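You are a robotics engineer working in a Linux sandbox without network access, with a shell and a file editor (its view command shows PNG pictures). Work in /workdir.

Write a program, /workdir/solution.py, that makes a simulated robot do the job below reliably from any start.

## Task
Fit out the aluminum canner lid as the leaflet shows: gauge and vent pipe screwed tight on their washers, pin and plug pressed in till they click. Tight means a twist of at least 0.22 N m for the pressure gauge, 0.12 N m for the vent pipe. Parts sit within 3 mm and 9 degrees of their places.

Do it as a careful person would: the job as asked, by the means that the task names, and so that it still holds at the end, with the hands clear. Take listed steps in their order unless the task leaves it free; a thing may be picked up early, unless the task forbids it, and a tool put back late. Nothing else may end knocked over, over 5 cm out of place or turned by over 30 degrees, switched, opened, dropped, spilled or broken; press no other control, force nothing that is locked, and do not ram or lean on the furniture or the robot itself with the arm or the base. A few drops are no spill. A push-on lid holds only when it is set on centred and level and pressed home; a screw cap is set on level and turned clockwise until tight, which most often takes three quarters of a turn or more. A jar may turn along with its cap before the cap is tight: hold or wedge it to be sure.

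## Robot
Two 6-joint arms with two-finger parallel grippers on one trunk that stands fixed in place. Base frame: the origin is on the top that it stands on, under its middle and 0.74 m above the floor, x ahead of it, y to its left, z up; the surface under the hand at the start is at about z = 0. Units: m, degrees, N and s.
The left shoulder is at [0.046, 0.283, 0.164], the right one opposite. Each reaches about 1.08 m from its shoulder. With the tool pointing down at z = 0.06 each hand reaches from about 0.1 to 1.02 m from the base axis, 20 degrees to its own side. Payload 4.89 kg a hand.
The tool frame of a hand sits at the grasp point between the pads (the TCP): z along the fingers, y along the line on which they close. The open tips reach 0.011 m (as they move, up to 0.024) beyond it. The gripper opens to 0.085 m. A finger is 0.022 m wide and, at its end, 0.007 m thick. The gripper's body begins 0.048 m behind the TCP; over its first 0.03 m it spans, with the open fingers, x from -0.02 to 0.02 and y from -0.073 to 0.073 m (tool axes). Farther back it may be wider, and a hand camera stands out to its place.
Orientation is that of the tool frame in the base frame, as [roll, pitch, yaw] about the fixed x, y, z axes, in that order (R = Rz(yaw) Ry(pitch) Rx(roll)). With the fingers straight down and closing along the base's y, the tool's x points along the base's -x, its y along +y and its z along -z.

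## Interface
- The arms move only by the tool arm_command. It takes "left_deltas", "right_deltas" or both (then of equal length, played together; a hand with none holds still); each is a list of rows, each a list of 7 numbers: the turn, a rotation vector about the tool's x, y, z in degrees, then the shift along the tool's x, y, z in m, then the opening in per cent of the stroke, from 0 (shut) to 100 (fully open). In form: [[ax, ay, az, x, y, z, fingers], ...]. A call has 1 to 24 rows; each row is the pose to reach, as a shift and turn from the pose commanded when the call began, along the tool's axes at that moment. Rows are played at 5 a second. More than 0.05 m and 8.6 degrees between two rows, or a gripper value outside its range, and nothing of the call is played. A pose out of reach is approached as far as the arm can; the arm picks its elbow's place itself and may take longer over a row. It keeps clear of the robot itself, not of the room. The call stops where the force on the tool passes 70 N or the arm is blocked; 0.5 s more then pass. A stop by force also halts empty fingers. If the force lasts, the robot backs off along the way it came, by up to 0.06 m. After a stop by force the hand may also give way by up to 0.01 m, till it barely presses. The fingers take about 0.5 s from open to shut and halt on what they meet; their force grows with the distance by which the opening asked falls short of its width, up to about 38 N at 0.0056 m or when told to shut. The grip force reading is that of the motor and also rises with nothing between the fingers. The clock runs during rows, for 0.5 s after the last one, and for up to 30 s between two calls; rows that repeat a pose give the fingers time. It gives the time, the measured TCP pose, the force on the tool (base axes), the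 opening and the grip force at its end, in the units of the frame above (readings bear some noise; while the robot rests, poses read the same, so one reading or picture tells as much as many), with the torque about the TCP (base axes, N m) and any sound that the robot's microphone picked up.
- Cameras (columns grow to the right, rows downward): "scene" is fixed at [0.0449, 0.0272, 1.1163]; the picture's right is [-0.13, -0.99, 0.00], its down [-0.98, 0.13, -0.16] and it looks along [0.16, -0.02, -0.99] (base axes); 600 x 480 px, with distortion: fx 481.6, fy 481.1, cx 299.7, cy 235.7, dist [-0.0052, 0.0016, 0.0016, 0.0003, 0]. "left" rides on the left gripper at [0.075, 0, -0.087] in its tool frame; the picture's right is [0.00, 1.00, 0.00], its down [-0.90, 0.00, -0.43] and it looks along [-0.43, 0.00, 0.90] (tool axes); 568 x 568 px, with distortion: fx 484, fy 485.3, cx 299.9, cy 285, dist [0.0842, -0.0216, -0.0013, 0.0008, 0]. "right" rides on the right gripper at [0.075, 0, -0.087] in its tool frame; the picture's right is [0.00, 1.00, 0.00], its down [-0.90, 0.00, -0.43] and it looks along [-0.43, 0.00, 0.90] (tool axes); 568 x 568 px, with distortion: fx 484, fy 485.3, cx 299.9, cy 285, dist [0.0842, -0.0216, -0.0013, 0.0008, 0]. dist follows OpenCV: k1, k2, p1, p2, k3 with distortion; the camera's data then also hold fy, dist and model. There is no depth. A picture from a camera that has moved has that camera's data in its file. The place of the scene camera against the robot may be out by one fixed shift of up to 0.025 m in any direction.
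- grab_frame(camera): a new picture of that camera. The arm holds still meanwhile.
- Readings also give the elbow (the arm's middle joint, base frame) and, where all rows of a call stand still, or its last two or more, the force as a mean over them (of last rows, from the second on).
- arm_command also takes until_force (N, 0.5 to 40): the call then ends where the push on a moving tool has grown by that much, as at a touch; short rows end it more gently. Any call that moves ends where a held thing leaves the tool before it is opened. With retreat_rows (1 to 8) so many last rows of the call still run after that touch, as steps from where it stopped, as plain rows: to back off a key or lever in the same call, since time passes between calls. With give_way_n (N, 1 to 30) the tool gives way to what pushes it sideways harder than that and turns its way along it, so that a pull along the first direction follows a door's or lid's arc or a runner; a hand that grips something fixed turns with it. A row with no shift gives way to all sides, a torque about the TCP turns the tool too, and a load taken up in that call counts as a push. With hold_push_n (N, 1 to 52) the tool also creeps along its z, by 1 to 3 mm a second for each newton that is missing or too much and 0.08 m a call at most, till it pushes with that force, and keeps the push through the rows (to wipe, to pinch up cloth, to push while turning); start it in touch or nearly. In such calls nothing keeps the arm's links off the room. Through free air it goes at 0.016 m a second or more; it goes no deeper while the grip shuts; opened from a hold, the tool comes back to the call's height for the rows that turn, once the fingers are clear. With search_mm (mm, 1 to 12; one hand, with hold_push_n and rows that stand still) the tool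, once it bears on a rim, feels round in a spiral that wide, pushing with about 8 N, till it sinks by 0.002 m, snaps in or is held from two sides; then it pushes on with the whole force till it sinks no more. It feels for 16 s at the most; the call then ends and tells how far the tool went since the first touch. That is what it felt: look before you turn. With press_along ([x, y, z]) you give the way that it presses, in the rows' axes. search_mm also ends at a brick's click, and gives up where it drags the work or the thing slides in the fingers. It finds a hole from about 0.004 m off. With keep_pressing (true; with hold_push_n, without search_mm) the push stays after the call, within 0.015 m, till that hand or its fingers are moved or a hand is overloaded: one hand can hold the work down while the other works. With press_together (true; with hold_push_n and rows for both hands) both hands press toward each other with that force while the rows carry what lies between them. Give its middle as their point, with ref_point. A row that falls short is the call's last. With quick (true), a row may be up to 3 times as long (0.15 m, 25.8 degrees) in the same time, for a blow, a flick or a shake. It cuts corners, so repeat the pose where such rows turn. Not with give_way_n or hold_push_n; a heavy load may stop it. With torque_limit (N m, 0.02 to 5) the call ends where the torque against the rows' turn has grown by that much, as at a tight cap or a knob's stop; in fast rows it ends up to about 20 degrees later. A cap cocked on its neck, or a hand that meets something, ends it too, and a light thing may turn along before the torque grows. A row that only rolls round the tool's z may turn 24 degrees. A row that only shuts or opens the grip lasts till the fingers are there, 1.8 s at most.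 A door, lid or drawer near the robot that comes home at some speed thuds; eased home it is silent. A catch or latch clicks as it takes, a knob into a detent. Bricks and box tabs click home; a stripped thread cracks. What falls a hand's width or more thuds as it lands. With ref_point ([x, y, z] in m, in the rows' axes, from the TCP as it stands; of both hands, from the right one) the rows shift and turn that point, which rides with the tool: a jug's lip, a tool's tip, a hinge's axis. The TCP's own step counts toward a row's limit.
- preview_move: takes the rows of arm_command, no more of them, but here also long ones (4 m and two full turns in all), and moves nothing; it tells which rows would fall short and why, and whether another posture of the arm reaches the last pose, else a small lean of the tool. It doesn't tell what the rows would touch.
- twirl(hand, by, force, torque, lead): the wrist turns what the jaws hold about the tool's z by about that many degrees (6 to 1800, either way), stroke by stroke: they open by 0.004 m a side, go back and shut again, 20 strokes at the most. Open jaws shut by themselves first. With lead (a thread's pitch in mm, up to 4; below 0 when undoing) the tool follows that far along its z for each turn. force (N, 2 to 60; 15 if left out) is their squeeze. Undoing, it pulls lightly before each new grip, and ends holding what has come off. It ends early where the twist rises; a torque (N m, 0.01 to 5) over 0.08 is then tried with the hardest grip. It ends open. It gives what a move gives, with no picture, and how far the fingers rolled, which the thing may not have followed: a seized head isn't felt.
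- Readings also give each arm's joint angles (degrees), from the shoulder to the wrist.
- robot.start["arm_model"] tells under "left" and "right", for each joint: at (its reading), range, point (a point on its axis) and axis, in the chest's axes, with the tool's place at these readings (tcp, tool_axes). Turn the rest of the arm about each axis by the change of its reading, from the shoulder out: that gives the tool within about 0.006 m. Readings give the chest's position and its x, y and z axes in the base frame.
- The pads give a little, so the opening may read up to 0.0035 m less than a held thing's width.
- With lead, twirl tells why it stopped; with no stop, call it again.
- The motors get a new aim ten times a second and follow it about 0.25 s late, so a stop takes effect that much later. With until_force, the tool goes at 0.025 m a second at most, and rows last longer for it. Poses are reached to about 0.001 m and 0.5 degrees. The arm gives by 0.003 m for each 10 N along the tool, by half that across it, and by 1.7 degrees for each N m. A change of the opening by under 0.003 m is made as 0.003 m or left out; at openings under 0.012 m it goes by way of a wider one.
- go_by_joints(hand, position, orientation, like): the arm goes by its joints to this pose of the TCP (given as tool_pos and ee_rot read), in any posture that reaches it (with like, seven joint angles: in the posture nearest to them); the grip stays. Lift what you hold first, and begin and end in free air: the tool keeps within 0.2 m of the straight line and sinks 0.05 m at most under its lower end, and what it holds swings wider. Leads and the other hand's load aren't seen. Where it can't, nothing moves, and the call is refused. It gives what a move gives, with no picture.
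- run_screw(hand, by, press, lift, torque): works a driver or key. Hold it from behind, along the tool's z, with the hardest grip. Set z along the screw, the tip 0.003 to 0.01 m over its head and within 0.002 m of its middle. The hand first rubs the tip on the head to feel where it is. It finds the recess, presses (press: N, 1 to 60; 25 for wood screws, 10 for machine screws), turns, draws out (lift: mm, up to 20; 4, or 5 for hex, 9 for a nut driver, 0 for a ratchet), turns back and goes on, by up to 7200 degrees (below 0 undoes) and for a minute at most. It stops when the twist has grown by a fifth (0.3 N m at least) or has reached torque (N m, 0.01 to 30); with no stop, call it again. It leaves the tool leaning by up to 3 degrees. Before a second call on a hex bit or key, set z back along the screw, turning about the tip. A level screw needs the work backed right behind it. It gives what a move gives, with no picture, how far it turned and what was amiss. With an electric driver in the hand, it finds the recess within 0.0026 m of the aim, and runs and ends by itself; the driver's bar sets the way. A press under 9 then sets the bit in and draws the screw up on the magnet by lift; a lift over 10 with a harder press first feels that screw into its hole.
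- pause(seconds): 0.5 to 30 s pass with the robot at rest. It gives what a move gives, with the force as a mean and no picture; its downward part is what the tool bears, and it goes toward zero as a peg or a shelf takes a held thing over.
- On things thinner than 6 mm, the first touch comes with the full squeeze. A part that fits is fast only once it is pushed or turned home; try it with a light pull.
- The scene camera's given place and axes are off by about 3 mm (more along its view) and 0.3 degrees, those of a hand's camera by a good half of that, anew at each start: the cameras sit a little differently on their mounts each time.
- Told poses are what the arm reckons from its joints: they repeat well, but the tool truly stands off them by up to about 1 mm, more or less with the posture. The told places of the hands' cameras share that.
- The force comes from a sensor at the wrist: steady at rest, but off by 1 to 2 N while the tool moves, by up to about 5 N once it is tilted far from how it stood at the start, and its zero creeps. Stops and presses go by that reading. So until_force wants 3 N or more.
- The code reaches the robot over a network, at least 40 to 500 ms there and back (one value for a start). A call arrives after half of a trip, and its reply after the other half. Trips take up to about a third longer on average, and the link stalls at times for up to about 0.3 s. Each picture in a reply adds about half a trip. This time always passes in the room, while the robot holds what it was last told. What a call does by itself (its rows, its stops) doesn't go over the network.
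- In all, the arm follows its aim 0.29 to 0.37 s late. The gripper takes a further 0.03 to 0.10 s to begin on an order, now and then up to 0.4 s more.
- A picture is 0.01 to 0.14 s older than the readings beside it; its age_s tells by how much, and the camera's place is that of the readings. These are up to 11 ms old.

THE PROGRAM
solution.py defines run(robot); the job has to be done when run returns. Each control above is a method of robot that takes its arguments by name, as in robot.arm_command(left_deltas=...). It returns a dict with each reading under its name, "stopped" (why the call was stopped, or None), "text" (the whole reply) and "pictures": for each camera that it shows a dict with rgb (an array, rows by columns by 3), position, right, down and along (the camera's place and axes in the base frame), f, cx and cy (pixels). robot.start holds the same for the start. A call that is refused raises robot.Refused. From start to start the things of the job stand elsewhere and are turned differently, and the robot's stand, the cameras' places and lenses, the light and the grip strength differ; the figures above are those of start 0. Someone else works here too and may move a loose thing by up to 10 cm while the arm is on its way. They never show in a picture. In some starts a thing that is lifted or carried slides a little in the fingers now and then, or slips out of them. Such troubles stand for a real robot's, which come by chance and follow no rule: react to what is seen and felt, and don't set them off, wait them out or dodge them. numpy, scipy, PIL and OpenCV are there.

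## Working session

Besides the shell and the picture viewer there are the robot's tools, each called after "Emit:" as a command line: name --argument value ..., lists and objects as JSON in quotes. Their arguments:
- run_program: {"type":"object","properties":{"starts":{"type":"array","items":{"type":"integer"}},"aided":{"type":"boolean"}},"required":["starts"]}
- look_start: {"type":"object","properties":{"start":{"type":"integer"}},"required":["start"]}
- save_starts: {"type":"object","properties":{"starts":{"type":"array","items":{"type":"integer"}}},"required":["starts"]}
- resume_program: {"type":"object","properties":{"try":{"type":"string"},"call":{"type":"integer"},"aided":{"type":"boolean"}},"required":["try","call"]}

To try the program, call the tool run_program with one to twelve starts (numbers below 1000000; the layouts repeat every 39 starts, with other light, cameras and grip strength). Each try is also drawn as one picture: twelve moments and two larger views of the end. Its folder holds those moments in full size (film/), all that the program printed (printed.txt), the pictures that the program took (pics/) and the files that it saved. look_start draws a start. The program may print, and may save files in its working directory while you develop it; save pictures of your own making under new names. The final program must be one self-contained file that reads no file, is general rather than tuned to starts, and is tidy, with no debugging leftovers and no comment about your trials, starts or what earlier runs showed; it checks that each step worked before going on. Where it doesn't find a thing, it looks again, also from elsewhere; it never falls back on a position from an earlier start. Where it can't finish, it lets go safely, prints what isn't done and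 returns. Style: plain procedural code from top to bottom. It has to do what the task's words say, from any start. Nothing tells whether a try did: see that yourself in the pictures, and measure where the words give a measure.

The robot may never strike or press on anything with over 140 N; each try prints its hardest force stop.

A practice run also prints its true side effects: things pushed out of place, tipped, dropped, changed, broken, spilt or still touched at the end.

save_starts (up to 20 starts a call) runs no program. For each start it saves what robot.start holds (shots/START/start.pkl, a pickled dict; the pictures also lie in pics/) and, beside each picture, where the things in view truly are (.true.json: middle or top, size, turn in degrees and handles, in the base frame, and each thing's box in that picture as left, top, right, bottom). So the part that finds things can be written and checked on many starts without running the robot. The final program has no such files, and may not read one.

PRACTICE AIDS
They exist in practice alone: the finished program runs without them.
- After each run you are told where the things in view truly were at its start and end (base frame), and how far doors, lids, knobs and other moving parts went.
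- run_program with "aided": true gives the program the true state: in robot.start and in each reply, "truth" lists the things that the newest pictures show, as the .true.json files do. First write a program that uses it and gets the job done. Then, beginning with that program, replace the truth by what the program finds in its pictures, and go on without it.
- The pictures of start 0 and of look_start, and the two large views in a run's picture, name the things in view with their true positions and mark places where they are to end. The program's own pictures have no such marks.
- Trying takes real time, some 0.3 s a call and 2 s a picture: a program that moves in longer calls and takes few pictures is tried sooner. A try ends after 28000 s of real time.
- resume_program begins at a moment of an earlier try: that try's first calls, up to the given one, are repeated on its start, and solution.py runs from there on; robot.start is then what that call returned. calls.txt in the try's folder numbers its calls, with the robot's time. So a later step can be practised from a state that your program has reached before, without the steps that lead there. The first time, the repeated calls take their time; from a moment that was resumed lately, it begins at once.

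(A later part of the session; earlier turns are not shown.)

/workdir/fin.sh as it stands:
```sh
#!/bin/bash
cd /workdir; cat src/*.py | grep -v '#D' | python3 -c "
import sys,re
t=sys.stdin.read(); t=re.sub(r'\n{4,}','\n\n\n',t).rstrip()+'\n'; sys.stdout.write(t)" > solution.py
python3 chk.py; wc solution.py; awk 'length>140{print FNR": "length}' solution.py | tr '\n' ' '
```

```bash
cd /workdir; ./fin.sh | tail -3; echo; cat src/a_head.py src/g_fit.py
```

```text
unused local value begin
unused: ['run']
  2046  13074 100235 solution.py

"""Fits out the canner lid in the leaflet's order: plug and pin, washers, vent pipe, gauge, regulator, rings.

Lengths are in metres and angles in degrees. A pose is a pair of a position and a rotation matrix.
"""
import copy
import functools
import itertools

import cv2
import numpy as np
from scipy.optimize import differential_evolution, least_squares, minimize
from scipy.spatial.transform import Rotation

MM = 0.001
HANDS = ("left", "right")
UP = np.array([0.0, 0.0, 1.0])
cell = {}


# ---------------------------------------------------------------- geometry

def turn(axis, angle):
    """The rotation by an angle about the axis 'x', 'y' or 'z'."""
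    return Rotation.from_euler(axis, angle, degrees=True).as_matrix()


def tool_axes(yaw, lean=0.0):
    """Fingers down, the hand camera facing the heading yaw; a positive lean tips the fingers that way."""
    return turn("z", yaw) @ turn("y", 180 - lean)


def heading(vector):
    return float(np.degrees(np.arctan2(vector[1], vector[0])))


def direction(yaw):
    return np.array([np.cos(np.radians(yaw)), np.sin(np.radians(yaw)), 0.0])


def wrap(angle, period=360.0):
    return (angle + period / 2) % period - period / 2


def angle_between(a, b):
    return float(np.degrees(np.arccos(np.clip(a @ b / norm(a) / norm(b), -1, 1))))


def swing_between(a, b):
    """The angle by which two poses are turned against each other."""
    return float(np.degrees(Rotation.from_matrix(a[1].T @ b[1]).magnitude()))


def norm(vector):
    return float(np.linalg.norm(vector))


def compose(outer, inner):
    return outer[0] + outer[1] @ inner[0], outer[1] @ inner[1]


def invert(pose):
    return -pose[1].T @ pose[0], pose[1].T


def shifted(pose, shift):
    return pose[0] + shift, pose[1]


def place(pose, points):
    """Points given in a pose's own axes, in the outer frame."""
    return np.asarray(points) @ pose[1].T + pose[0]



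# ---------------------------------------------------------------- shapes

def lathe(material, *outline):
    """A convex round piece from (height, radius) pairs in mm: material, points and the surface normals there."""
    outline = np.array([(outline[0][0], 0), *outline, (outline[-1][0], 0)]) * MM
    spokes = np.array([direction(angle) for angle in range(0, 360, 15)])
    points, normals = [], []
    for a, b in zip(outline, outline[1:]):
        rise, spread = (b - a) / norm(b - a)
        points += [a[0] * UP + a[1] * spokes, b[0] * UP + b[1] * spokes]
        normals += [rise * spokes - spread * UP] * 2
    return material, np.vstack(points), np.vstack(normals)


def cuboid(material, xs, ys, zs):
    return material, np.array(list(itertools.product(xs, ys, zs))) * MM, None


def moved(piece, pose):
    return piece[0], place(pose, piece[1]), None if piece[2] is None else piece[2] @ pose[1].T


def annulus(material, inner, outer, height):
    return [lathe(material, (0, outer), (height, outer)), lathe("gap", (0, inner)), lathe("gap", (height, inner))]


# Each part stands along its z, with z = 0 at the face that it is seated on.
DIAL_CENTRE = 0.043 * UP
DIAL = moved(lathe("steel", (-11.5, 26), (-10, 27), (10, 27), (11.5, 26)), (DIAL_CENTRE, turn("x", 90)))
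THREAD = lathe("gold", (-11, 4), (-10, 4.8), (0, 4.8))
SHEET = (np.array([0.0, 0.0, 0.133]), turn("y", -54))
SHAPES = {
    "pin": [lathe("steel", (-13, 3), (-10, 4), (0, 4)), lathe("gold", (0, 8.5), (11, 8.5), (12, 7.5))],
    "plug": [lathe("black", (-9, 4.5), (-5.5, 6), (0, 6)), lathe("black", (0, 11), (8, 11), (11, 6))],
    "vent": [THREAD, lathe("gold", (0, 9.3), (11, 9.3)), lathe("steel", (11, 3.25), (36, 3.25), (38, 2.5))],
    "gauge": [THREAD, lathe("gold", (0, 11.7), (11, 11.7)), lathe("gold", (11, 6), (17, 6)), DIAL],
    "regulator": [lathe("steel", (0, 19), (4, 19)), lathe("steel", (4, 9.75), (27, 9.75), (31, 8.25)),
                  lathe("black", (31, 8.25), (45, 8.25), (47, 6))],
    "ring": annulus("steel", 10.5, 20, 10),
    "red washer": annulus("red", 5.75, 13, 3),
    "blue washer": annulus("blue", 5.75, 10, 3),
    "block": [cuboid("wood", (-85, 85), (-30, 30), (0, 18))],
    "bar": [cuboid("wood", (-5, 5), (-26, 26), (0, 8))],
    "leaflet": [moved(cuboid("neutral", (-164, -90), (-210, 210), (0,)), SHEET),
                moved(cuboid("paper", (-90, -40), (-240, 240), (0,)), SHEET)],
}
SHAPES.update({"seated " + kind: [piece for piece in pieces if piece[1][:, 2].min() > -MM]
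               for kind, pieces in SHAPES.items()})
# On the lid, the pin need not be told from wood, so there its top counts even where it shines pale.
SHAPES["seated pin"] = [("yellow", *piece[1:]) for piece in SHAPES["seated pin"]]
# The tilts at which a thing comes to rest, each with the headings worth trying.
ALL_ROUND, HALF_ROUND = range(0, 360, 20), range(0, 180, 15)
RESTS = {
    "pin": {90: ALL_ROUND, 180: [0]}, "plug": {0: [0], 180: [0], 90: ALL_ROUND, 54: ALL_ROUND},
    "vent": {90: ALL_ROUND, 0: [0]}, "gauge": {90: ALL_ROUND, 0: HALF_ROUND}, "regulator": {0: [0], 103: ALL_ROUND},
    "ring": {0: [0]}, "red washer": {0: [0]}, "blue washer": {0: [0]},
    "block": {0: HALF_ROUND}, "leaflet": {0: range(-30, 31, 6)},
}


@functools.lru_cache(None)
def points_of(kind):
    return np.vstack([piece[1] for piece in SHAPES[kind]])


@functools.lru_cache(None)
def middle_of(kind):
    points = points_of(kind)
    return (points.min(axis=0) + points.max(axis=0)) / 2


@functools.lru_cache(None)
def span_of(kind):
    return np.linalg.norm(points_of(kind) - middle_of(kind), axis=1).max()


def resting(kind, spot, yaw, tilt):
    """The pose of a thing that rests on a spot, its middle straight above it. Upright on a block, it stands in a hole."""
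    axes = turn("z", yaw) @ turn("x", tilt)
    position = spot - axes @ middle_of(kind)
    position[2] = spot[2] - (0 if tilt == 0 and spot[2] == BLOCK_TOP else (points_of(kind) @ axes[2]).min())
    return position, axes


# ---------------------------------------------------------------- fitting shapes to pictures

BURNT_OUT = 252


def ramp(values, no, yes):
    return np.clip((values - no) / (yes - no) * 2 - 1, -1, 1)


def fill_hull(image, pixels, value):
    if len(pixels) > 2:
        cv2.fillConvexPoly(image, cv2.convexHull(np.int32(np.clip(pixels, -1e4, 1e4) * 16)), value, shift=4)


def table_tint(views):
    """The logarithmic colour of the table, which fills most of these views."""
    pixels = np.vstack([view["rgb"][20:330:4, 20:-20:4].reshape(-1, 3) for view in views])
    colours = np.log(pixels[pixels[:, 0] < BURNT_OUT] + 4)
    return np.median(colours - colours[:, 1:2], axis=0)


def glare_in(views):
    """The handicap for a camera whose pictures are largely burnt out."""
    return 10 * max(np.mean([view["rgb"][..., 0] > BURNT_OUT for view in views]) - 0.2, 0)


def hidden_in(view):
    """Marks the pixels that show the fingers or the picture's empty margin."""
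    hidden = cv2.dilate(np.uint8(view["rgb"].max(axis=2) == 0), disc(5))
    tip, half = tip_reach(view["width"]) / MM, view["width"] / 2 / MM
    for side in (-1, 1):
        pad = cuboid(None, (-11.5, 11.5), (half, half + 8.5), (tip + 0.5, tip - 40))[1]
        link = np.vstack([cuboid(None, (-8, 8), (half + 5, half + 13), (tip - 5,))[1],
                          cuboid(None, (-20, 20), (half + 5, half + 50), (tip - 40, -48))[1]])
        for points in (pad, link):
            fill_hull(hidden, project(view, place(view["tool"], points * [1, side, 1])), 1)
    return hidden


def colour_maps(view):
    """For each material, how much every pixel looks like it: from -1 to 1, and 0 where the view is hidden."""
    if "maps" not in view:
        rgb = cv2.GaussianBlur(view["rgb"], (0, 0), 0.8)
        colours, glare = np.log(rgb + 4) - cell["tint"][view["hand"]], 0.25 * (rgb > BURNT_OUT)
        red, blue = colours[..., 0] - colours[..., 1], colours[..., 2] - colours[..., 1]
        # What lies beyond the brightest value is guessed: red from blue, and the rest as a fixed step.
        red, light = np.clip(-2.5 * blue, red, red + glare[..., 0]), colours.mean(axis=2) + glare[..., 1]
        shown = np.float32(1 - hidden_in(view))
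        table = (np.abs(red) < 0.08) & (np.abs(blue) < 0.12) & (shown > 0)
        light -= np.median(light[table]) if table.sum() > 500 else np.median(light) - 0.75
        neutral = np.minimum(ramp(red, -0.07, -0.19), ramp(blue, -0.15, 0.0))
        maps = {"neutral": neutral, "steel": np.minimum(neutral, ramp(light, -0.5, -0.1)),
                "black": np.minimum(neutral, ramp(light, 0.3, -0.1)), "gold": ramp(blue - glare[..., 1], -0.45, -0.8),
                "wood": np.minimum(ramp(blue, -0.1, -0.3), ramp(blue, -0.9, -0.7)),
                "red": np.minimum(ramp(red, 0.2, 0.6), ramp(blue, -0.6, -0.3)),
                "blue": ramp(blue - red, 0.55, 0.95), "yellow": ramp(blue - glare[..., 1], -0.05, -0.35)}
        view["maps"] = {material: np.float32(values * shown) for material, values in maps.items()}
        view["light"], view["shown"] = np.float32(light), shown
    return view["maps"]


def edges_in(image, blur):
    """The slope of an image over one blur, and its direction as the cosine and sine of twice its angle."""
    smooth = cv2.GaussianBlur(np.float32(image), (0, 0), blur)
    slope, angle = cv2.cartToPolar(cv2.Sobel(smooth, -1, 1, 0), cv2.Sobel(smooth, -1, 0, 1))
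    return slope[..., None] * blur / 8, np.dstack([np.cos(2 * angle), np.sin(2 * angle)])


def window(view, kind, centre, half, pitch, cues):
    """The overhead maps round a point for one kind of thing.

    A material is told by its colour, unless the cues say that it is told by its "edges" or not at all.
    """
    materials = {piece[0] for piece in SHAPES[kind]} & set(colour_maps(view))
    maps = {material: overhead(view, view["maps"][material], centre, half, pitch)
            for material in sorted(materials - set(cues))}
    edged = {material for material in materials if cues.get(material) == "edges"}
    if edged:
        light, shown = (overhead(view, view[key], centre, half, pitch) for key in ("light", "shown"))
        slope, bearing = edges_in(light, max(0.025 * span_of(kind) / pitch, 0.6))
        maps["edges"] = 1.15 * bearing * slope / (slope + 0.003) * shown[..., None]
    return {"eye": camera_of(view)[0], "centre": centre, "pitch": pitch, "maps": maps, "edged": edged}


def stencils(sight, kind, pose, size):
    """For each map of a window: the stencil that a thing at this pose fits best, and the weight of that map.

    A material shows inside its outline and not in a margin round it. The colour of bare steel counts only where
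    it mirrors the room; elsewhere it takes the colour of what is beneath.
    """
    names, eye, plane = [name for name in sight["maps"] if name != "edges"], sight["eye"], sight["centre"]
    labels, faces, *outlines = np.zeros((len(names) + 2, size, size), np.uint8)
    eye_height = place(invert(pose), eye)[2]
    for material, points, normals in sorted(SHAPES[kind], key=lambda piece: -abs(piece[1][:, 2].mean() - eye_height)):
        rays = place(pose, points) - eye
        on_plane = eye + rays * (plane[2] - eye[2]) / np.minimum(rays[:, 2:], -MM)
        pixels = (on_plane - plane)[:, :2] / sight["pitch"] + size // 2
        fill_hull(labels, pixels, 0 if material == "gap" else 255)
        fill_hull(faces, pixels, int(material in sight["edged"]))
        if material in names:
            fill_hull(outlines[names.index(material)], pixels, 1)
        if material in {"steel"} | sight["edged"]:
            normals = normals @ pose[1].T
            facing = -np.sum(rays * normals, axis=1)
            for end in (np.s_[:48], np.s_[-48:]):
                fill_hull(faces, pixels[end][facing[end] > 0], 3)
            pixels = pixels[(facing > 0) & (rays[:, 2] + 2 * facing * normals[:, 2] > 0.25 * rays[:, 2])]
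        if material in names:
            fill_hull(labels, pixels, names.index(material) + 1)
    reach = np.ones((2 * max(2, int(0.1 * span_of(kind) / sight["pitch"])) + 1,) * 2, np.uint8)
    found = []
    for i, name in enumerate(names):
        inside, margin = np.float32(labels == i + 1), np.float32(cv2.dilate(outlines[i], reach) & (labels == 0))
        stencil = (inside / (inside.sum() + 1) - margin / (margin.sum() + 1)) / 2
        found.append((sight["maps"][name], stencil, inside.sum() ** 0.3 + 1e-6))
    if "edges" in sight["maps"]:
        slope, bearing = edges_in(faces, 0.5)
        found.append((sight["maps"]["edges"], bearing * slope / (slope.sum() + 1), np.count_nonzero(faces) ** 0.3 + 1e-6))
    return found


def likeness(sights, kind, pose):
    """How well windows agree with a thing at a pose: 1 at best, about 0 for none."""
    total = 0.0
    for sight in sights:
        parts = stencils(sight, kind, pose, len(next(iter(sight["maps"].values()))))
        total += np.average([np.vdot(values, stencil) for values, stencil, _ in parts], weights=[part[2] for part in parts])
    return float(total / len(sights))


def refine(views, kind, pose, motions, cues, stiffness=0.0, fineness=70, widely=False):
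    """The best likeness near a pose, or widely round it, and the pose that has it.

    Each motion is a row of a shift in mm and a turn about the thing's middle in degrees, in the base frame.
    """
    middle, span = place(pose, middle_of(kind)), span_of(kind)
    sights = [window(view, kind, middle, 2 * span, span / fineness, cues) for view in views]

    def stepped(x):
        motion = x @ motions
        swing = Rotation.from_rotvec(motion[3:], degrees=True).as_matrix()
        return middle + motion[:3] * MM + swing @ (pose[0] - middle), swing @ pose[1]

    def cost(x):
        return np.sum(stiffness * x ** 2) - likeness(sights, kind, stepped(x))

    x = np.zeros(len(motions))
    if widely:
        bounds = [(-450 * span, 450 * span)] * len(x)
        x = differential_evolution(cost, bounds, strategy="randtobest1bin", maxiter=45, popsize=10,
                                   seed=0, polish=False, x0=x).x
    for reach in (span / 0.012, span / 0.04):
        simplex = x + np.vstack([0 * x, np.eye(len(x))]) * reach
        x = minimize(cost, x, method="Nelder-Mead", options={"initial_simplex": simplex, "xatol": reach / 12, "fatol": 1}).x
    return likeness(sights, kind, stepped(x)), stepped(x)


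def level_motions(kind, pose):
    """The ways in which a resting thing can lie differently: along x, along y and, unless it stands round, in heading."""
    motions = np.eye(6)[[0, 1, 5]] * [1, 1, 1, 1, 1, 0.06 / span_of(kind)]
    return motions[:2] if abs(pose[1][2, 2]) > 0.99 and len(RESTS[kind].get(0, [0])) == 1 else motions


def scan(view, kind, spot, reach, cues):
    """For each resting tilt, the pose within reach of a spot that a coarse search likes best, with its likeness.

    Besides, the pin may stand in a block's hole, and a washer may lean on something.
    """
    span = span_of(kind)
    pitch, found = span / 14, []
    in_hole = {0: [0]} if kind == "pin" and spot[2] == BLOCK_TOP else {}
    leaning = {55: ALL_ROUND} if "washer" in kind else {}
    for tilt, yaws in {**RESTS[kind], **in_hole, **leaning}.items():
        centre = place(resting(kind, spot, 0, tilt), middle_of(kind))
        sight, best = window(view, kind, centre, 2 * span + reach, pitch, cues), (0.0, None)
        if max(values.max() for values in sight["maps"].values()) < 0.3:
            continue
        for yaw in yaws:
            pose = resting(kind, spot, yaw, tilt)
            parts = stencils(sight, kind, pose, 57)
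            scores = [cv2.matchTemplate(values, stencil, cv2.TM_CCORR) for values, stencil, _ in parts]
            scores = np.average(scores, axis=0, weights=[part[2] for part in parts])
            _, score, _, peak = cv2.minMaxLoc(scores)
            if score > best[0]:
                best = score, shifted(pose, np.r_[(np.array(peak) - len(scores) // 2) * pitch, 0])
        found += [best] if best[1] else []
    return found
```

```bash
cd /workdir; cat src/h_world.py src/i_look.py
```

```text
# ---------------------------------------------------------------- what stands where

LID_TOP, LID_RADIUS, HANDLE_TOP, LEDGE_TOP, BLOCK_TOP, BAR_TOP = 0.030, 0.135, 0.024, 0.012, 0.018, 0.026
BARS = {"blue washer": "bar 1", "red washer": "bar 2"}
PARTS = ("plug", "pin", "blue washer", "red washer", "vent", "gauge", "regulator", "ring 1", "ring 2")
LIKELY, SURE = 0.5, {"vent": 0.55, "regulator": 0.55, "red washer": 0.35, "blue washer": 0.35}
# The material that gives a thing away, and the size in mm of the patch that it makes.
TELLTALES = {"pin": ("gold", 14), "plug": ("black", 20), "vent": ("gold", 16), "gauge": ("steel", 42),
             "ring": ("steel", 36), "regulator": ("black", 16), "red washer": ("red", 24), "blue washer": ("blue", 20),
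             "block": ("wood", 80)}


def kind_of(name):
    return name.rstrip(" 12")


def middle(name, pose=None):
    return place(pose or cell["things"][name], middle_of(kind_of(name)))


def solids_of(kind, pose):
    """Boxes and cylinders that fill a thing."""
    solids = []
    for material, points, normals in SHAPES[kind]:
        size, centre = np.ptp(points, axis=0), (points.min(axis=0) + points.max(axis=0)) / 2
        if normals is None:
            solids.append(box(compose(pose, (centre, np.eye(3))), *size))
        elif abs(size[0] - size[1]) > MM:
            solids.append(cylinder(compose(pose, (centre, turn("x", 90))), size[0] / 2, size[1]))
        elif material != "gap":
            solids.append(cylinder(compose(pose, (centre, np.eye(3))), size[0] / 2, size[2]))
    return solids


def lid_solids():
    """The lid's body, its handles and the rims round the washers' recesses."""
    if cell["lid"] is None:
        return []
    body = cylinder(shifted(cell["lid"], LID_TOP / 2 * UP), LID_RADIUS, LID_TOP)
    handles = box(shifted(cell["lid"], HANDLE_TOP / 2 * UP), 0.336, 0.08, HANDLE_TOP)
    rims = [cylinder((place(cell["lid"], np.array(LID_HOLES[hole][:3]) * MM), np.eye(3)), radius, 0.005)
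            for hole, radius in (("gauge", 0.017), ("vent", 0.014))]
    return [body, handles, *rims]


def leaflet_solids():
    """The leaflet with some room round it, least at its foot; till it has been seen, the whole back of the table."""
    if "leaflet" not in cell["things"]:
        return [box((np.array([0.7, 0, 0.135]), np.eye(3)), 0.36, 0.9, 0.27)]
    sheet = compose(cell["things"]["leaflet"], SHEET)
    return [box(compose(sheet, (np.array([0, 0, -0.044]), np.eye(3))), 0.345, 0.44, 0.1),
            box(compose(sheet, (np.array([0.03, 0, -0.04]), np.eye(3))), 0.285, 0.46, 0.11)]


def wall_solids():
    """The wall, which may begin right behind the leaflet, and bounds to both sides, where others work."""
    back = max(0.7, cell["things"]["leaflet"][0][0] + 0.1) if "leaflet" in cell["things"] else 0.7
    return [box((np.array(centre), np.eye(3)), 2, 2, 2) for centre in ([back + 1, 0, 0], [0, 2.12, 0], [0, -2.12, 0])]


def known_solids(without=()):
    """Everything on and round the table, but for what a hand holds."""
    solids = lid_solids() + leaflet_solids() + wall_solids()
    for name, pose in cell["things"].items():
        if name not in (*without, cell["held"], "leaflet"):
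            solids += solids_of(kind_of(name), pose)
    return solids


def load_balls(hand):
    """Balls that fill what a hand holds, in the tool's axes."""
    if cell["held"] is None or cell["holder"] != hand:
        return None
    balls = []
    for (centre, axes), (radius, half) in solids_of(kind_of(cell["held"]), cell["in hand"]):
        size = min(radius, half)
        steps = np.linspace(-1, 1, 5)[:, None] * (half - size) * axes[:, 2]
        rim = [axes @ direction(angle) * (radius - size) for angle in range(0, 360, 45)]
        balls += [np.r_[centre + step, size] for step in (steps if half > radius else rim)]
    return np.array(balls)


def clutter_height():
    return 0.085 if "leaflet" not in cell["things"] else max([0.05] + [
        place(pose, points_of(kind_of(name)))[:, 2].max() for name, pose in cell["things"].items()
        if name in PARTS and name not in cell["fitted"] and name != cell["held"]])


def support(point):
    """The spot under a point on which a thing would rest: on the lid, its handles, a block, a bar or the table."""
    carriers = lid_solids()[:2] + [solids_of(kind_of(name), pose)[0] for name, pose in cell["things"].items()
                                   if kind_of(name) in ("block", "bar")]
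    tops = [centre[2] + half[-1] for (centre, axes), half in carriers
            if distance_to(((centre, axes), half), np.r_[point[:2], centre[2]]) < 0]
    return np.r_[point[:2], round(max(tops, default=0.0), 4)]


def robot_solids():
    """The trunk and the feet of both arms."""
    feet = [cylinder((cell["base"][hand] * [1, 1, 0.7], np.eye(3)), 0.072, 0.23) for hand in HANDS]
    return trunk_solids() + feet


def in_line_of_sight(eye, points, solids):
    """For rows of points, whether no solid lies between them and the eye."""
    rays = eye + np.linspace(0, 1, 40)[:, None, None] * (np.atleast_2d(points) - eye)
    return np.all([distance_to(solid, rays).min(axis=0) > 0.004 for solid in solids], axis=0)


def screens():
    return robot_solids() + (leaflet_solids() if "leaflet" in cell["things"] else [])


def shown_in(view, points):
    """For rows of points, whether the view has them in plain sight."""
    pixels = project(view, np.atleast_2d(points))
    columns, rows = np.clip(pixels, 0, np.array(view["rgb"].shape[1::-1]) - 1).astype(int).T
    return (hidden_in(view)[rows, columns] == 0) & in_line_of_sight(camera_of(view)[0], points, screens())


def cues_at(point):
    """On the lid and right beside it, steel is told by its edges, not by its colour. So is black on the lid's handles."""
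    near = any(distance_to(solid, point * [1, 1, 0]) < 0.015 for solid in lid_solids()[:2])
    return dict.fromkeys(["steel"] * near + ["black"] * int(support(point)[2] == HANDLE_TOP), "edges")


def blobs(view, material, size, centre, half):
    """Points near centre round which a view shows a patch of a material, about this size."""
    pitch = size / 10
    values = overhead(view, colour_maps(view)[material], centre, half + size, pitch)
    contrast = cv2.GaussianBlur(values, (0, 0), 4) - cv2.GaussianBlur(values, (0, 0), 10)
    rows, columns = np.nonzero((contrast > 0.3) & (contrast == cv2.dilate(contrast, np.ones((25, 25)))))
    order = np.argsort(-contrast[rows, columns])
    points = centre + np.stack([columns - len(values) // 2, rows - len(values) // 2, 0 * rows], axis=1)[order] * pitch
    return points[shown_in(view, points)][:8] if len(points) else []


def leads(view, kind, centre, half):
    """Points at which a view may show a thing.

    On the lid a gauge gives itself away by its brass and a ring not at all; nor does the plug on a handle.
    """
    material, size = TELLTALES[kind]
    blends = {"steel": LID_TOP, "black": HANDLE_TOP}.get(material)
    points = [point for point in blobs(view, material, size * MM, centre, half) if support(point)[2] != blends]
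    if kind == "gauge":
        points += list(blobs(view, "gold", 20 * MM, centre, half))
    if kind in ("ring", "plug", "regulator"):
        grid = itertools.product((-0.09, -0.03, 0.03, 0.09), repeat=2) if kind == "ring" else ((-0.15, 0), (0.15, 0))
        grid = place(cell["lid"], [(x, y, blends) for x, y in grid])
        points += list(grid[shown_in(view, grid) & (np.abs(grid - centre).max(axis=1) < half)])
    return points


def sightings(views, kind, centre=np.array([0.35, 0, 0]), half=0.72):
    """Likeness and pose wherever the views show something like a thing of this kind, the likeliest first."""
    rough, reach = [], 0.06 if kind == "ring" else 0.012 + 0.6 * span_of(kind)
    for view in views:
        for point in leads(view, kind, np.r_[centre[:2], 0.02], half):
            spot, cues = support(point) * [1, 1, kind != "block"], cues_at(point)
            if kind in BARS and spot[2] == BLOCK_TOP and BARS[kind] not in cell["things"]:
                spot[2] = BAR_TOP
            fits = scan(view, kind, spot, 0.035 if spot[2] in (LID_TOP, HANDLE_TOP) else reach, cues)
            rough += [(score, pose, view, cues) for score, pose in fits
                      if kind in BARS or ("black" in cues) == ("black" in cues_at(middle(kind, pose)))]
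    found = []
    for score, pose, view, cues in sorted(rough, key=lambda entry: -entry[0]):
        repeats = sum(norm(middle(kind, pose) - middle(kind, other)) < 0.025 for _, other in found)
        if score > 0.25 and len(found) < 10 and repeats < 2:
            found.append(refine([view], kind, pose, level_motions(kind, pose), cues, fineness=35))
    return sorted(found, key=lambda entry: -entry[0])


def see_seated(views, kind, pose):
    """The likeness and pose of a part that sits on the lid near a pose."""
    return refine(views, "seated " + kind, pose, np.eye(6)[:2], {"steel": None})


def see_leaflet(views):
    """The likeness and pose of the leaflet, from the three views that show most of it. It stands clear of the lid."""
    rough = [entry for view in views for y in (-0.25, 0, 0.25)
             for entry in scan(view, "leaflet", np.array([0.6, y, 0]), 0.14, {})]
    fits, span = [], span_of("leaflet")
    for _, pose in sorted(rough, key=lambda entry: -entry[0])[:8]:
        sights = [window(view, "leaflet", middle("leaflet", pose), 2 * span, span / 40, {}) for view in views]
        best = [views[i] for i in np.argsort([likeness([sight], "leaflet", pose) for sight in sights])[-3:]]
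        score, pose = refine(best, "leaflet", pose, level_motions("leaflet", pose), {}, fineness=40)
        foot = place(compose(pose, SHEET), np.linspace([-0.164, -0.2, 0], [-0.164, 0.2, 0], 9))
        if all(distance_to(solid, foot).min() > 0 for solid in lid_solids()[:1]):
            fits.append((score, pose))
    return max(fits, key=lambda entry: entry[0], default=(0, None))


# ---------------------------------------------------------------- looking round

# Survey views for the left hand (mirrored for the right one): the point looked at, heading and lean.
SURVEYS = ([((0.47, 0.40), 0, -10), ((0.45, 0.02), 0, -10), ((0.17, 0.14), -90, -15), ((0.12, -0.28), -90, 10)],
           [((0.36, 0.52), 60, -15), ((0.62, 0.30), -40, 0), ((0.30, -0.12), -60, -25), ((0.03, -0.2), -120, 10),
            ((0.22, -0.48), -90, 25)])


def viewing_pose(point, distance, yaw, lean):
    """The tool pose that has a point in the middle of the hand camera's picture, or above what the hand holds."""
    axes = tool_axes(yaw, lean)
    return point - axes @ (CAMERA_PLACE + distance * CAMERA_AXES @ [0, -0.28 if cell["held"] else 0, 1]), axes


def survey_views(plan):
    views = []
    for hand in sorted(HANDS, key=lambda hand: np.abs(joints_of(hand) - PARKED).max() < 5):
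        cell["opening"][hand] = STROKE
        for (x, y), yaw, lean in plan:
            side = mirror(hand)[1]
            try:
                travel(hand, viewing_pose(np.array([x, y * side, 0]), 0.46, yaw * side, lean))
                views.append(snap(hand))
            except Setback as trouble:
                print("Skipped a view:", trouble)
    return views


def look_at(point, earlier=(), distance=0.2, hands=HANDS, without=(), along=None):
    """A close view of a point, from well aside of the earlier ones, or as nearly along a level line as may be."""
    poses = [viewing_pose(point, distance, yaw, lean) for lean in (0, -12, 12, -25, 25, 38) for yaw in range(0, 360, 15)]
    eyes = np.array([place(pose, CAMERA_PLACE) for pose in poses])
    solids, best = known_solids(), (np.inf, None, None)
    costs = np.array([angle_between(pose[1][:, 2], -UP) / 25 for pose in poses])
    blinds = known_solids(without) + robot_solids()
    costs += [4 * (not in_line_of_sight(eye, point + 0.1 * (eye - point), blinds)[0]) for eye in eyes]
    for view in earlier:
        costs += [max(0, 46 - angle_between(eye - point, camera_of(view)[0] - point)) / 8 for eye in eyes]
    if along is not None:
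        costs += 8 * np.maximum(0.6 - np.abs((eyes - point) @ along) / distance, 0)
    for hand in hands:
        joints = inverse(hand, *map(np.array, zip(*poses)))
        free = clearance(hand, joints, STROKE, solids, load_balls(hand)) > 0.008
        total = np.where(free, costs + cell["glare"][hand] + np.abs(joints - joints_of(hand)).max(axis=1) / 150, np.inf)
        best = min(best, (total.min(), hand, poses[total.argmin()]), key=lambda entry: entry[0])
    if best[1] is None:
        raise Setback("there is no way to look there")
    if load_balls(best[1]) is None:
        cell["opening"][best[1]] = STROKE
    travel(best[1], best[2])
    return snap(best[1])


def set_lid(pose):
    """Notes where the lid is, and with it the parts on it."""
    cell["lid"] = pose
    for name, seat in cell["fitted"].items():
        cell["things"][name] = compose(pose, seat)


def taken(kind, pose, name):
    """Whether a sighting is of something else that is known. The washers are not mistaken for each other."""
    point = middle(kind, pose)
    for other in set(cell["things"]) & set(PARTS) - {name, cell["held"], *(BARS if name in BARS else ())}:
        known = kind_of(other), cell["things"][other]
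        touching = any(distance_to(solid, point) < 0.003 for solid in solids_of(*known))
        if touching or norm((middle(other) - point)[:2]) < 0.016:
            return True
        for mine, theirs in itertools.product(SHAPES[kind], SHAPES[known[0]]):
            apart = place(pose, mine[1].mean(axis=0)) - place(known[1], theirs[1].mean(axis=0))
            if mine[0] == theirs[0] and norm(apart[:2]) < 0.013:
                return True
    return False


def credit_for(kind, pose):
    """A sighting counts less where edges stand in for colours. A washer's colour is all its own; most likely it lies level."""
    return 0.2 * pose[1][2, 2] if kind in BARS else (0, -0.15, -0.22)[len(cues_at(middle(kind, pose)))]


def note_parts(views, names, least=0.45, **where):
    """Gives each of these parts the likeliest sighting that no other thing accounts for, or else the place that it had."""
    found = [(score + credit_for(kind, pose), kind, pose)
             for kind in sorted({kind_of(name) for name in names}) for score, pose in sightings(views, kind, **where)]
    before = {name: cell["things"].pop(name) for name in names if name in cell["things"]}
    for score, kind, pose in sorted(found, key=lambda entry: -entry[0]):
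        wanted = [name for name in names if kind_of(name) == kind and name not in cell["things"]]
        doubted = any(other == kind and norm(point - middle(kind, pose)) < 0.02 for other, point in cell["false"])
        if wanted and score > least and not doubted and not taken(kind, pose, wanted[0]):
            cell["things"][wanted[0]] = pose
    for name, pose in before.items():
        if name not in cell["things"] and not taken(kind_of(name), pose, name):
            cell["things"][name] = pose


def note_furniture(views):
    """Finds the lid and the leaflet."""
    lids = [see_lid(view, np.array([0.35, 0]), 0.33) for view in views]
    pose, _ = max(lids, key=lambda entry: len(entry[1]), default=(None, {}))
    if pose:
        set_lid(pose)
    score, pose = see_leaflet(views)
    if score > 0.3:
        cell["things"]["leaflet"] = pose


def sockets_in(views, block):
    """The widest holes of a block, in its own axes, if a thread fits them. A bright light makes all holes look smaller."""
    top, holes = block[0] + BLOCK_TOP * UP, []
    spots = [(place(invert(block), point), size) for view in views if shown_in(view, top)[0]
             for point, size in dark_spots(view, top, 0.1) if size > 0.008 and shown_in(view, point)[0]]
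    spots = [(point, size) for point, size in spots if abs(point[0]) < 0.075 and abs(point[1]) < 0.02]
    while spots:
        same = [spot for spot in spots if norm(spot[0] - spots[0][0]) < 0.008]
        spots = [spot for spot in spots if norm(spot[0] - same[0][0]) >= 0.008]
        holes.append((np.mean([point for point, _ in same], axis=0), np.median([size for _, size in same])))
    least = max([0.0096] + [0.89 * size for _, size in holes if size < 0.0125])
    return [point for point, size in holes if least < size < 0.0125]


def note_blocks(views):
    """Finds the blocks and the holes in them that take a thread. The bars of a block that has moved are forgotten."""
    found = []
    for score, pose in sightings(views, "block"):
        if score > 0.45 and all(norm(pose[0] - other[0]) > 0.055 for other in found):
            found.append(pose)
    before = [cell["things"].pop(name) for name in ("block 1", "block 2") if name in cell["things"]]
    unmoved = [pose[0] for pose in before if any(norm(pose[0] - other[0]) < 0.008 for other in found)]
    for bar in set(BARS.values()) & set(cell["things"]):
        if all(norm(middle(bar) - centre) > 0.07 for centre in unmoved):
            del cell["things"][bar]
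    cell["holes"] = []
    for name, pose in zip(("block 1", "block 2"), found):
        cell["things"][name] = pose
        cell["holes"] += [(name, point) for point in sockets_in(views, pose)]


def note_bars():
    """A washer that lies level well above a block has a bar under it, across the block; one that lies lower has none."""
    things = cell["things"]
    for (washer, bar), block in itertools.product(BARS.items(), ("block 1", "block 2")):
        if washer in things and block in things:
            along, across, height = place(invert(things[block]), things[washer][0])
            if abs(along) < 0.085 and abs(across) < 0.03 and height > BAR_TOP - MM and things[washer][1][2, 2] > 0.8:
                things[bar] = place(things[block], [along, 0, BLOCK_TOP]), things[block][1]
                things[washer] = things[washer][0], things[block][1]
            elif bar in things and distance_to(solids_of("bar", things[bar])[0], middle(washer)) < 0:
                del things[bar]


def take_stock(views):
    """Finds everything that is not yet on the lid."""
    note_blocks(views)
    note_parts(views, [name for name in PARTS if name not in cell["fitted"]])
    note_bars()


def look_round(thorough=False):
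    views = survey_views(SURVEYS[0] + SURVEYS[1] * thorough)
    note_furniture(views)
    take_stock(views)
    return views


def face_forward(pose):
    """The standing gauge's pose, turned so that its printed face looks along its -y."""
    centre = place(pose, DIAL_CENTRE)
    view = look_at(centre, without=["gauge"], along=pose[1][:, 1])
    side = np.sign((camera_of(view)[0] - centre) @ pose[1][:, 1])
    x, z = np.meshgrid(*[np.arange(-20, 20, 0.4)] * 2)
    pixels = project(view, place(pose, np.stack([x, 0 * x + 11.5 * side, z + 43], axis=2) * MM))
    grey = cv2.remap(view["rgb"].mean(axis=2), pixels.astype(np.float32), None, cv2.INTER_LINEAR)
    strokes = grey < 0.8 * cv2.morphologyEx(cv2.GaussianBlur(grey, (0, 0), 0.7), cv2.MORPH_CLOSE, disc(9))
    printed = strokes[np.hypot(x, z) < 19].mean() > 0.04
    print('  face',side,round(strokes[np.hypot(x, z) < 19].mean(),3),round((camera_of(view)[0] - centre) @ pose[1][:, 1]/0.2,2)); cv2.imwrite(f"face{cell['robot'].n}.png",np.uint8(np.hstack([grey,strokes*255]))[::-1]) #D
    return pose if printed == (side < 0) else (pose[0], pose[1] @ turn("z", 180))


def tipping_motions(kind, pose):
    """Shifts along all three axes, and the turns that change a thing's looks."""
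    axes = pose[1].T if kind == "gauge" else np.array([np.cross(UP, pose[1][:, 2]), UP])
    axes = np.eye(3)[:2] if norm(axes[0]) < 0.1 else axes
    return np.vstack([np.eye(6)[:3], np.c_[0 * axes, axes * 0.1 / span_of(kind)]])


def measure(views, kind, point):
    """The likeness and pose of a thing near a point: at rest on what is under it, or else leaning on something."""
    cues, tops = cues_at(point), [support(point)[2]]
    if kind in BARS and tops[0] in (BLOCK_TOP, BAR_TOP):
        tops = BLOCK_TOP, BAR_TOP
    elif kind in BARS and cues and norm((point - cell["lid"][0])[:2]) > 0.11:
        tops = 0, LEDGE_TOP, HANDLE_TOP, LID_TOP
    rough = [pose for view in views for top in tops for _, pose in scan(view, kind, np.r_[point[:2], top], 0.025, cues)]
    fits = [refine(views, kind, pose, level_motions(kind, pose), cues) for pose in rough]
    fits.sort(key=lambda entry: -entry[0])
    score, pose = fits[0]
    leaning = [refine(views, kind, pose, tipping_motions(kind, pose), cues, 2e-4)]
    if leaning[0][0] < 0.7:
        for _, start in fits[:2]:
            _, start = refine(views, kind, start, tipping_motions(kind, start), cues, 2e-5, 30, widely=True)
            leaning.append(refine(views, kind, start, tipping_motions(kind, start), cues, 2e-4))
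    best = max(leaning, key=lambda entry: entry[0])
    print('  inspect', kind, round(score,2), round(best[0],2), middle(kind,pose)*1e3, (middle(kind,best[1])-middle(kind,pose))*1e3, round(angle_between(pose[1][:,2],UP)), round(angle_between(pose[1][:,2],best[1][1][:,2]),1), *cues) #D
    return best if best[0] > score + (0.05 if cues else 0.11) else (score, pose)


def inspect(name, point):
    """Looks at a point from two sides; the likeness and pose of the part there."""
    kind, views = kind_of(name), [look_at(point, without=[name])]
    scores = [score for score, _ in scan(views[0], kind, support(point), 0.025, cues_at(point))]
    if max(scores, default=0) < (0.15 if name in BARS else 0.3):
        return 0.0, None
    views.append(look_at(point, views, without=[name]))
    missing = [other for other in PARTS if other not in cell["things"]]
    if missing:
        note_parts(views, missing, centre=point, half=0.1)
    return measure(views, kind, point)


def locate(name):
    """Finds a loose part exactly, and returns its likeness.

    It is looked for where it was last seen, then all round, and in the end wherever there is a faint sign of it.
    """
    sure = SURE.get(name, 0.68)
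    for attempt in range(5):
        if name in cell["things"]:
            point = middle(name)
            score, pose = inspect(name, point)
            pose and terr(name,pose) #D
            if score > max(min(LIKELY, sure), sure - 0.05 * attempt) and not taken(kind_of(name), pose, name):
                cell["things"][name] = pose
                note_bars()
                return score
            del cell["things"][name]
            if attempt and score < LIKELY:
                cell["false"].append((kind_of(name), point))
        print('  survey for',name) #D
        views = look_round(thorough=attempt > 0)
        if attempt and name not in cell["things"]:
            note_parts(views, [name], least=0.15)
    cell["false"] = []
    raise Setback(f"the {name} is not to be found", weight=4)
```

```bash
cd /workdir; cat t86.py; echo ------; cat t87.py; echo -----; cat chk.py | head -40; grep -n "begin" src/*.py
```

```text
import off,pickle,glob,logs,time
G=off.load(); globals().update({k:v for k,v in G.items() if not k.startswith('__')})
np.set_printoptions(precision=0,suppress=True)
for run,name,upto in (('065_start6','red washer',500),('065_start11','blue washer',382)):
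    d='runs/'+run; L=logs.load(d)
    n=sorted(int(f.split('_')[-1][:-4]) for f in glob.glob(d+'/state_*.pkl'))[0]
    off.state(G,run,n)
    idx=[i for i in range(upto,upto+70) if L[i][0]=='grab_frame'][:26]; V=[]
    for i in idx:
        h=L[i][1]['camera']; cell['now']=[r for k,_,r in L[:i] if k!='grab_frame'][-1]; V.append(make_view(h,L[i][2]['pictures'][h]))
    for W in (V[:8],V[8:]):
        cell['things'].pop(name,None); note_parts(W,[name]); print(run,len(W),name in cell['things'] and middle(name)*1e3,[(round(s,2),middle(name,p)*1e3) for s,p in sightings(W,name)])
import t82
for k,nm in (('460','186_left 199_left 212_right 214_right'),('463','182_right 184_right 195_left 204_left')):
    d,names,c=t82.setup(k); V=off.picviews(t82.G,d,nm.split()); t82.cell['things'].pop('blue washer'); t82.note_parts(V,['blue washer']); print(k,t82.middle('blue washer')*1e3,c*1e3)
------
import off,pickle,glob,time,sys,os,re
from multiprocessing import Pool
G=off.load(); globals().update({k:v for k,v in G.items() if not k.startswith('__')})
np.set_printoptions(precision=0,suppress=True)
s=pickle.load(open(sorted(glob.glob('shots/*/start.pkl'))[0],'rb'))
class R: start=s
def one(d):
    begin(R)
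    names=[f.split('/')[-1][:-4] for f in sorted(glob.glob(d+'/pics/*.png'),key=lambda p:int(os.path.basename(p).split('_')[0])) if 'scene' not in f and '/000' not in f]
    A=off.picviews(G,d,names[:8])
    for h in HANDS: cell['tint'][h]=table_tint([v for v in A if v['hand']==h] or A)
    note_furniture(A); note_blocks(A); note_parts(A,list(BARS)); note_bars()
    T=cell['things']
    return d[-3:],[(round(middle(n)[2]*1e3),round(angle_between(T[n][1][:,2],UP))) if n in T else None for n in BARS],round(norm(middle('blue washer')-middle('red washer'))*1e3),[b for b in BARS.values() if b in T].__len__()
if __name__=='__main__':
    with Pool(2) as p: print(*p.map(one,sys.argv[1:]),sep='; ')
-----
import ast,sys,builtins
src=open(sys.argv[1] if len(sys.argv)>1 else 'solution.py').read(); t=ast.parse(src)
names=set(dir(builtins))
for n in ast.walk(t):
    if isinstance(n,(ast.FunctionDef,ast.ClassDef)): names.add(n.name)
    elif isinstance(n,ast.alias): names.add((n.asname or n.name).split('.')[0])
import symtable
st=symtable.symtable(src,'s','exec'); top={s.get_name() for s in st.get_symbols() if s.is_assigned() or s.is_imported()}|set(dir(builtins))
used=set()
def walk(tb):
    for s in tb.get_symbols():
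        if s.is_referenced() and (s.is_global() or tb is st):
            used.add(s.get_name())
            if s.get_name() not in top: print('undefined',s.get_name(),'in',tb.get_name())
        if tb is not st and s.is_local() and s.is_assigned() and not s.is_referenced() and s.get_name()!='_' and not any(s.get_name() in [q.get_name() for q in c.get_symbols()] for c in tb.get_children()): print('unused local',s.get_name(),tb.get_name())
    for c in tb.get_children(): walk(c)
walk(st); print('unused:',sorted(top-used-set(dir(builtins))))
src/h_world.py:58:    """The wall, which may begin right behind the leaflet, and bounds to both sides, where others work."""
src/m_run.py:10:def begin(robot):
src/m_run.py:73:    begin(robot)
```

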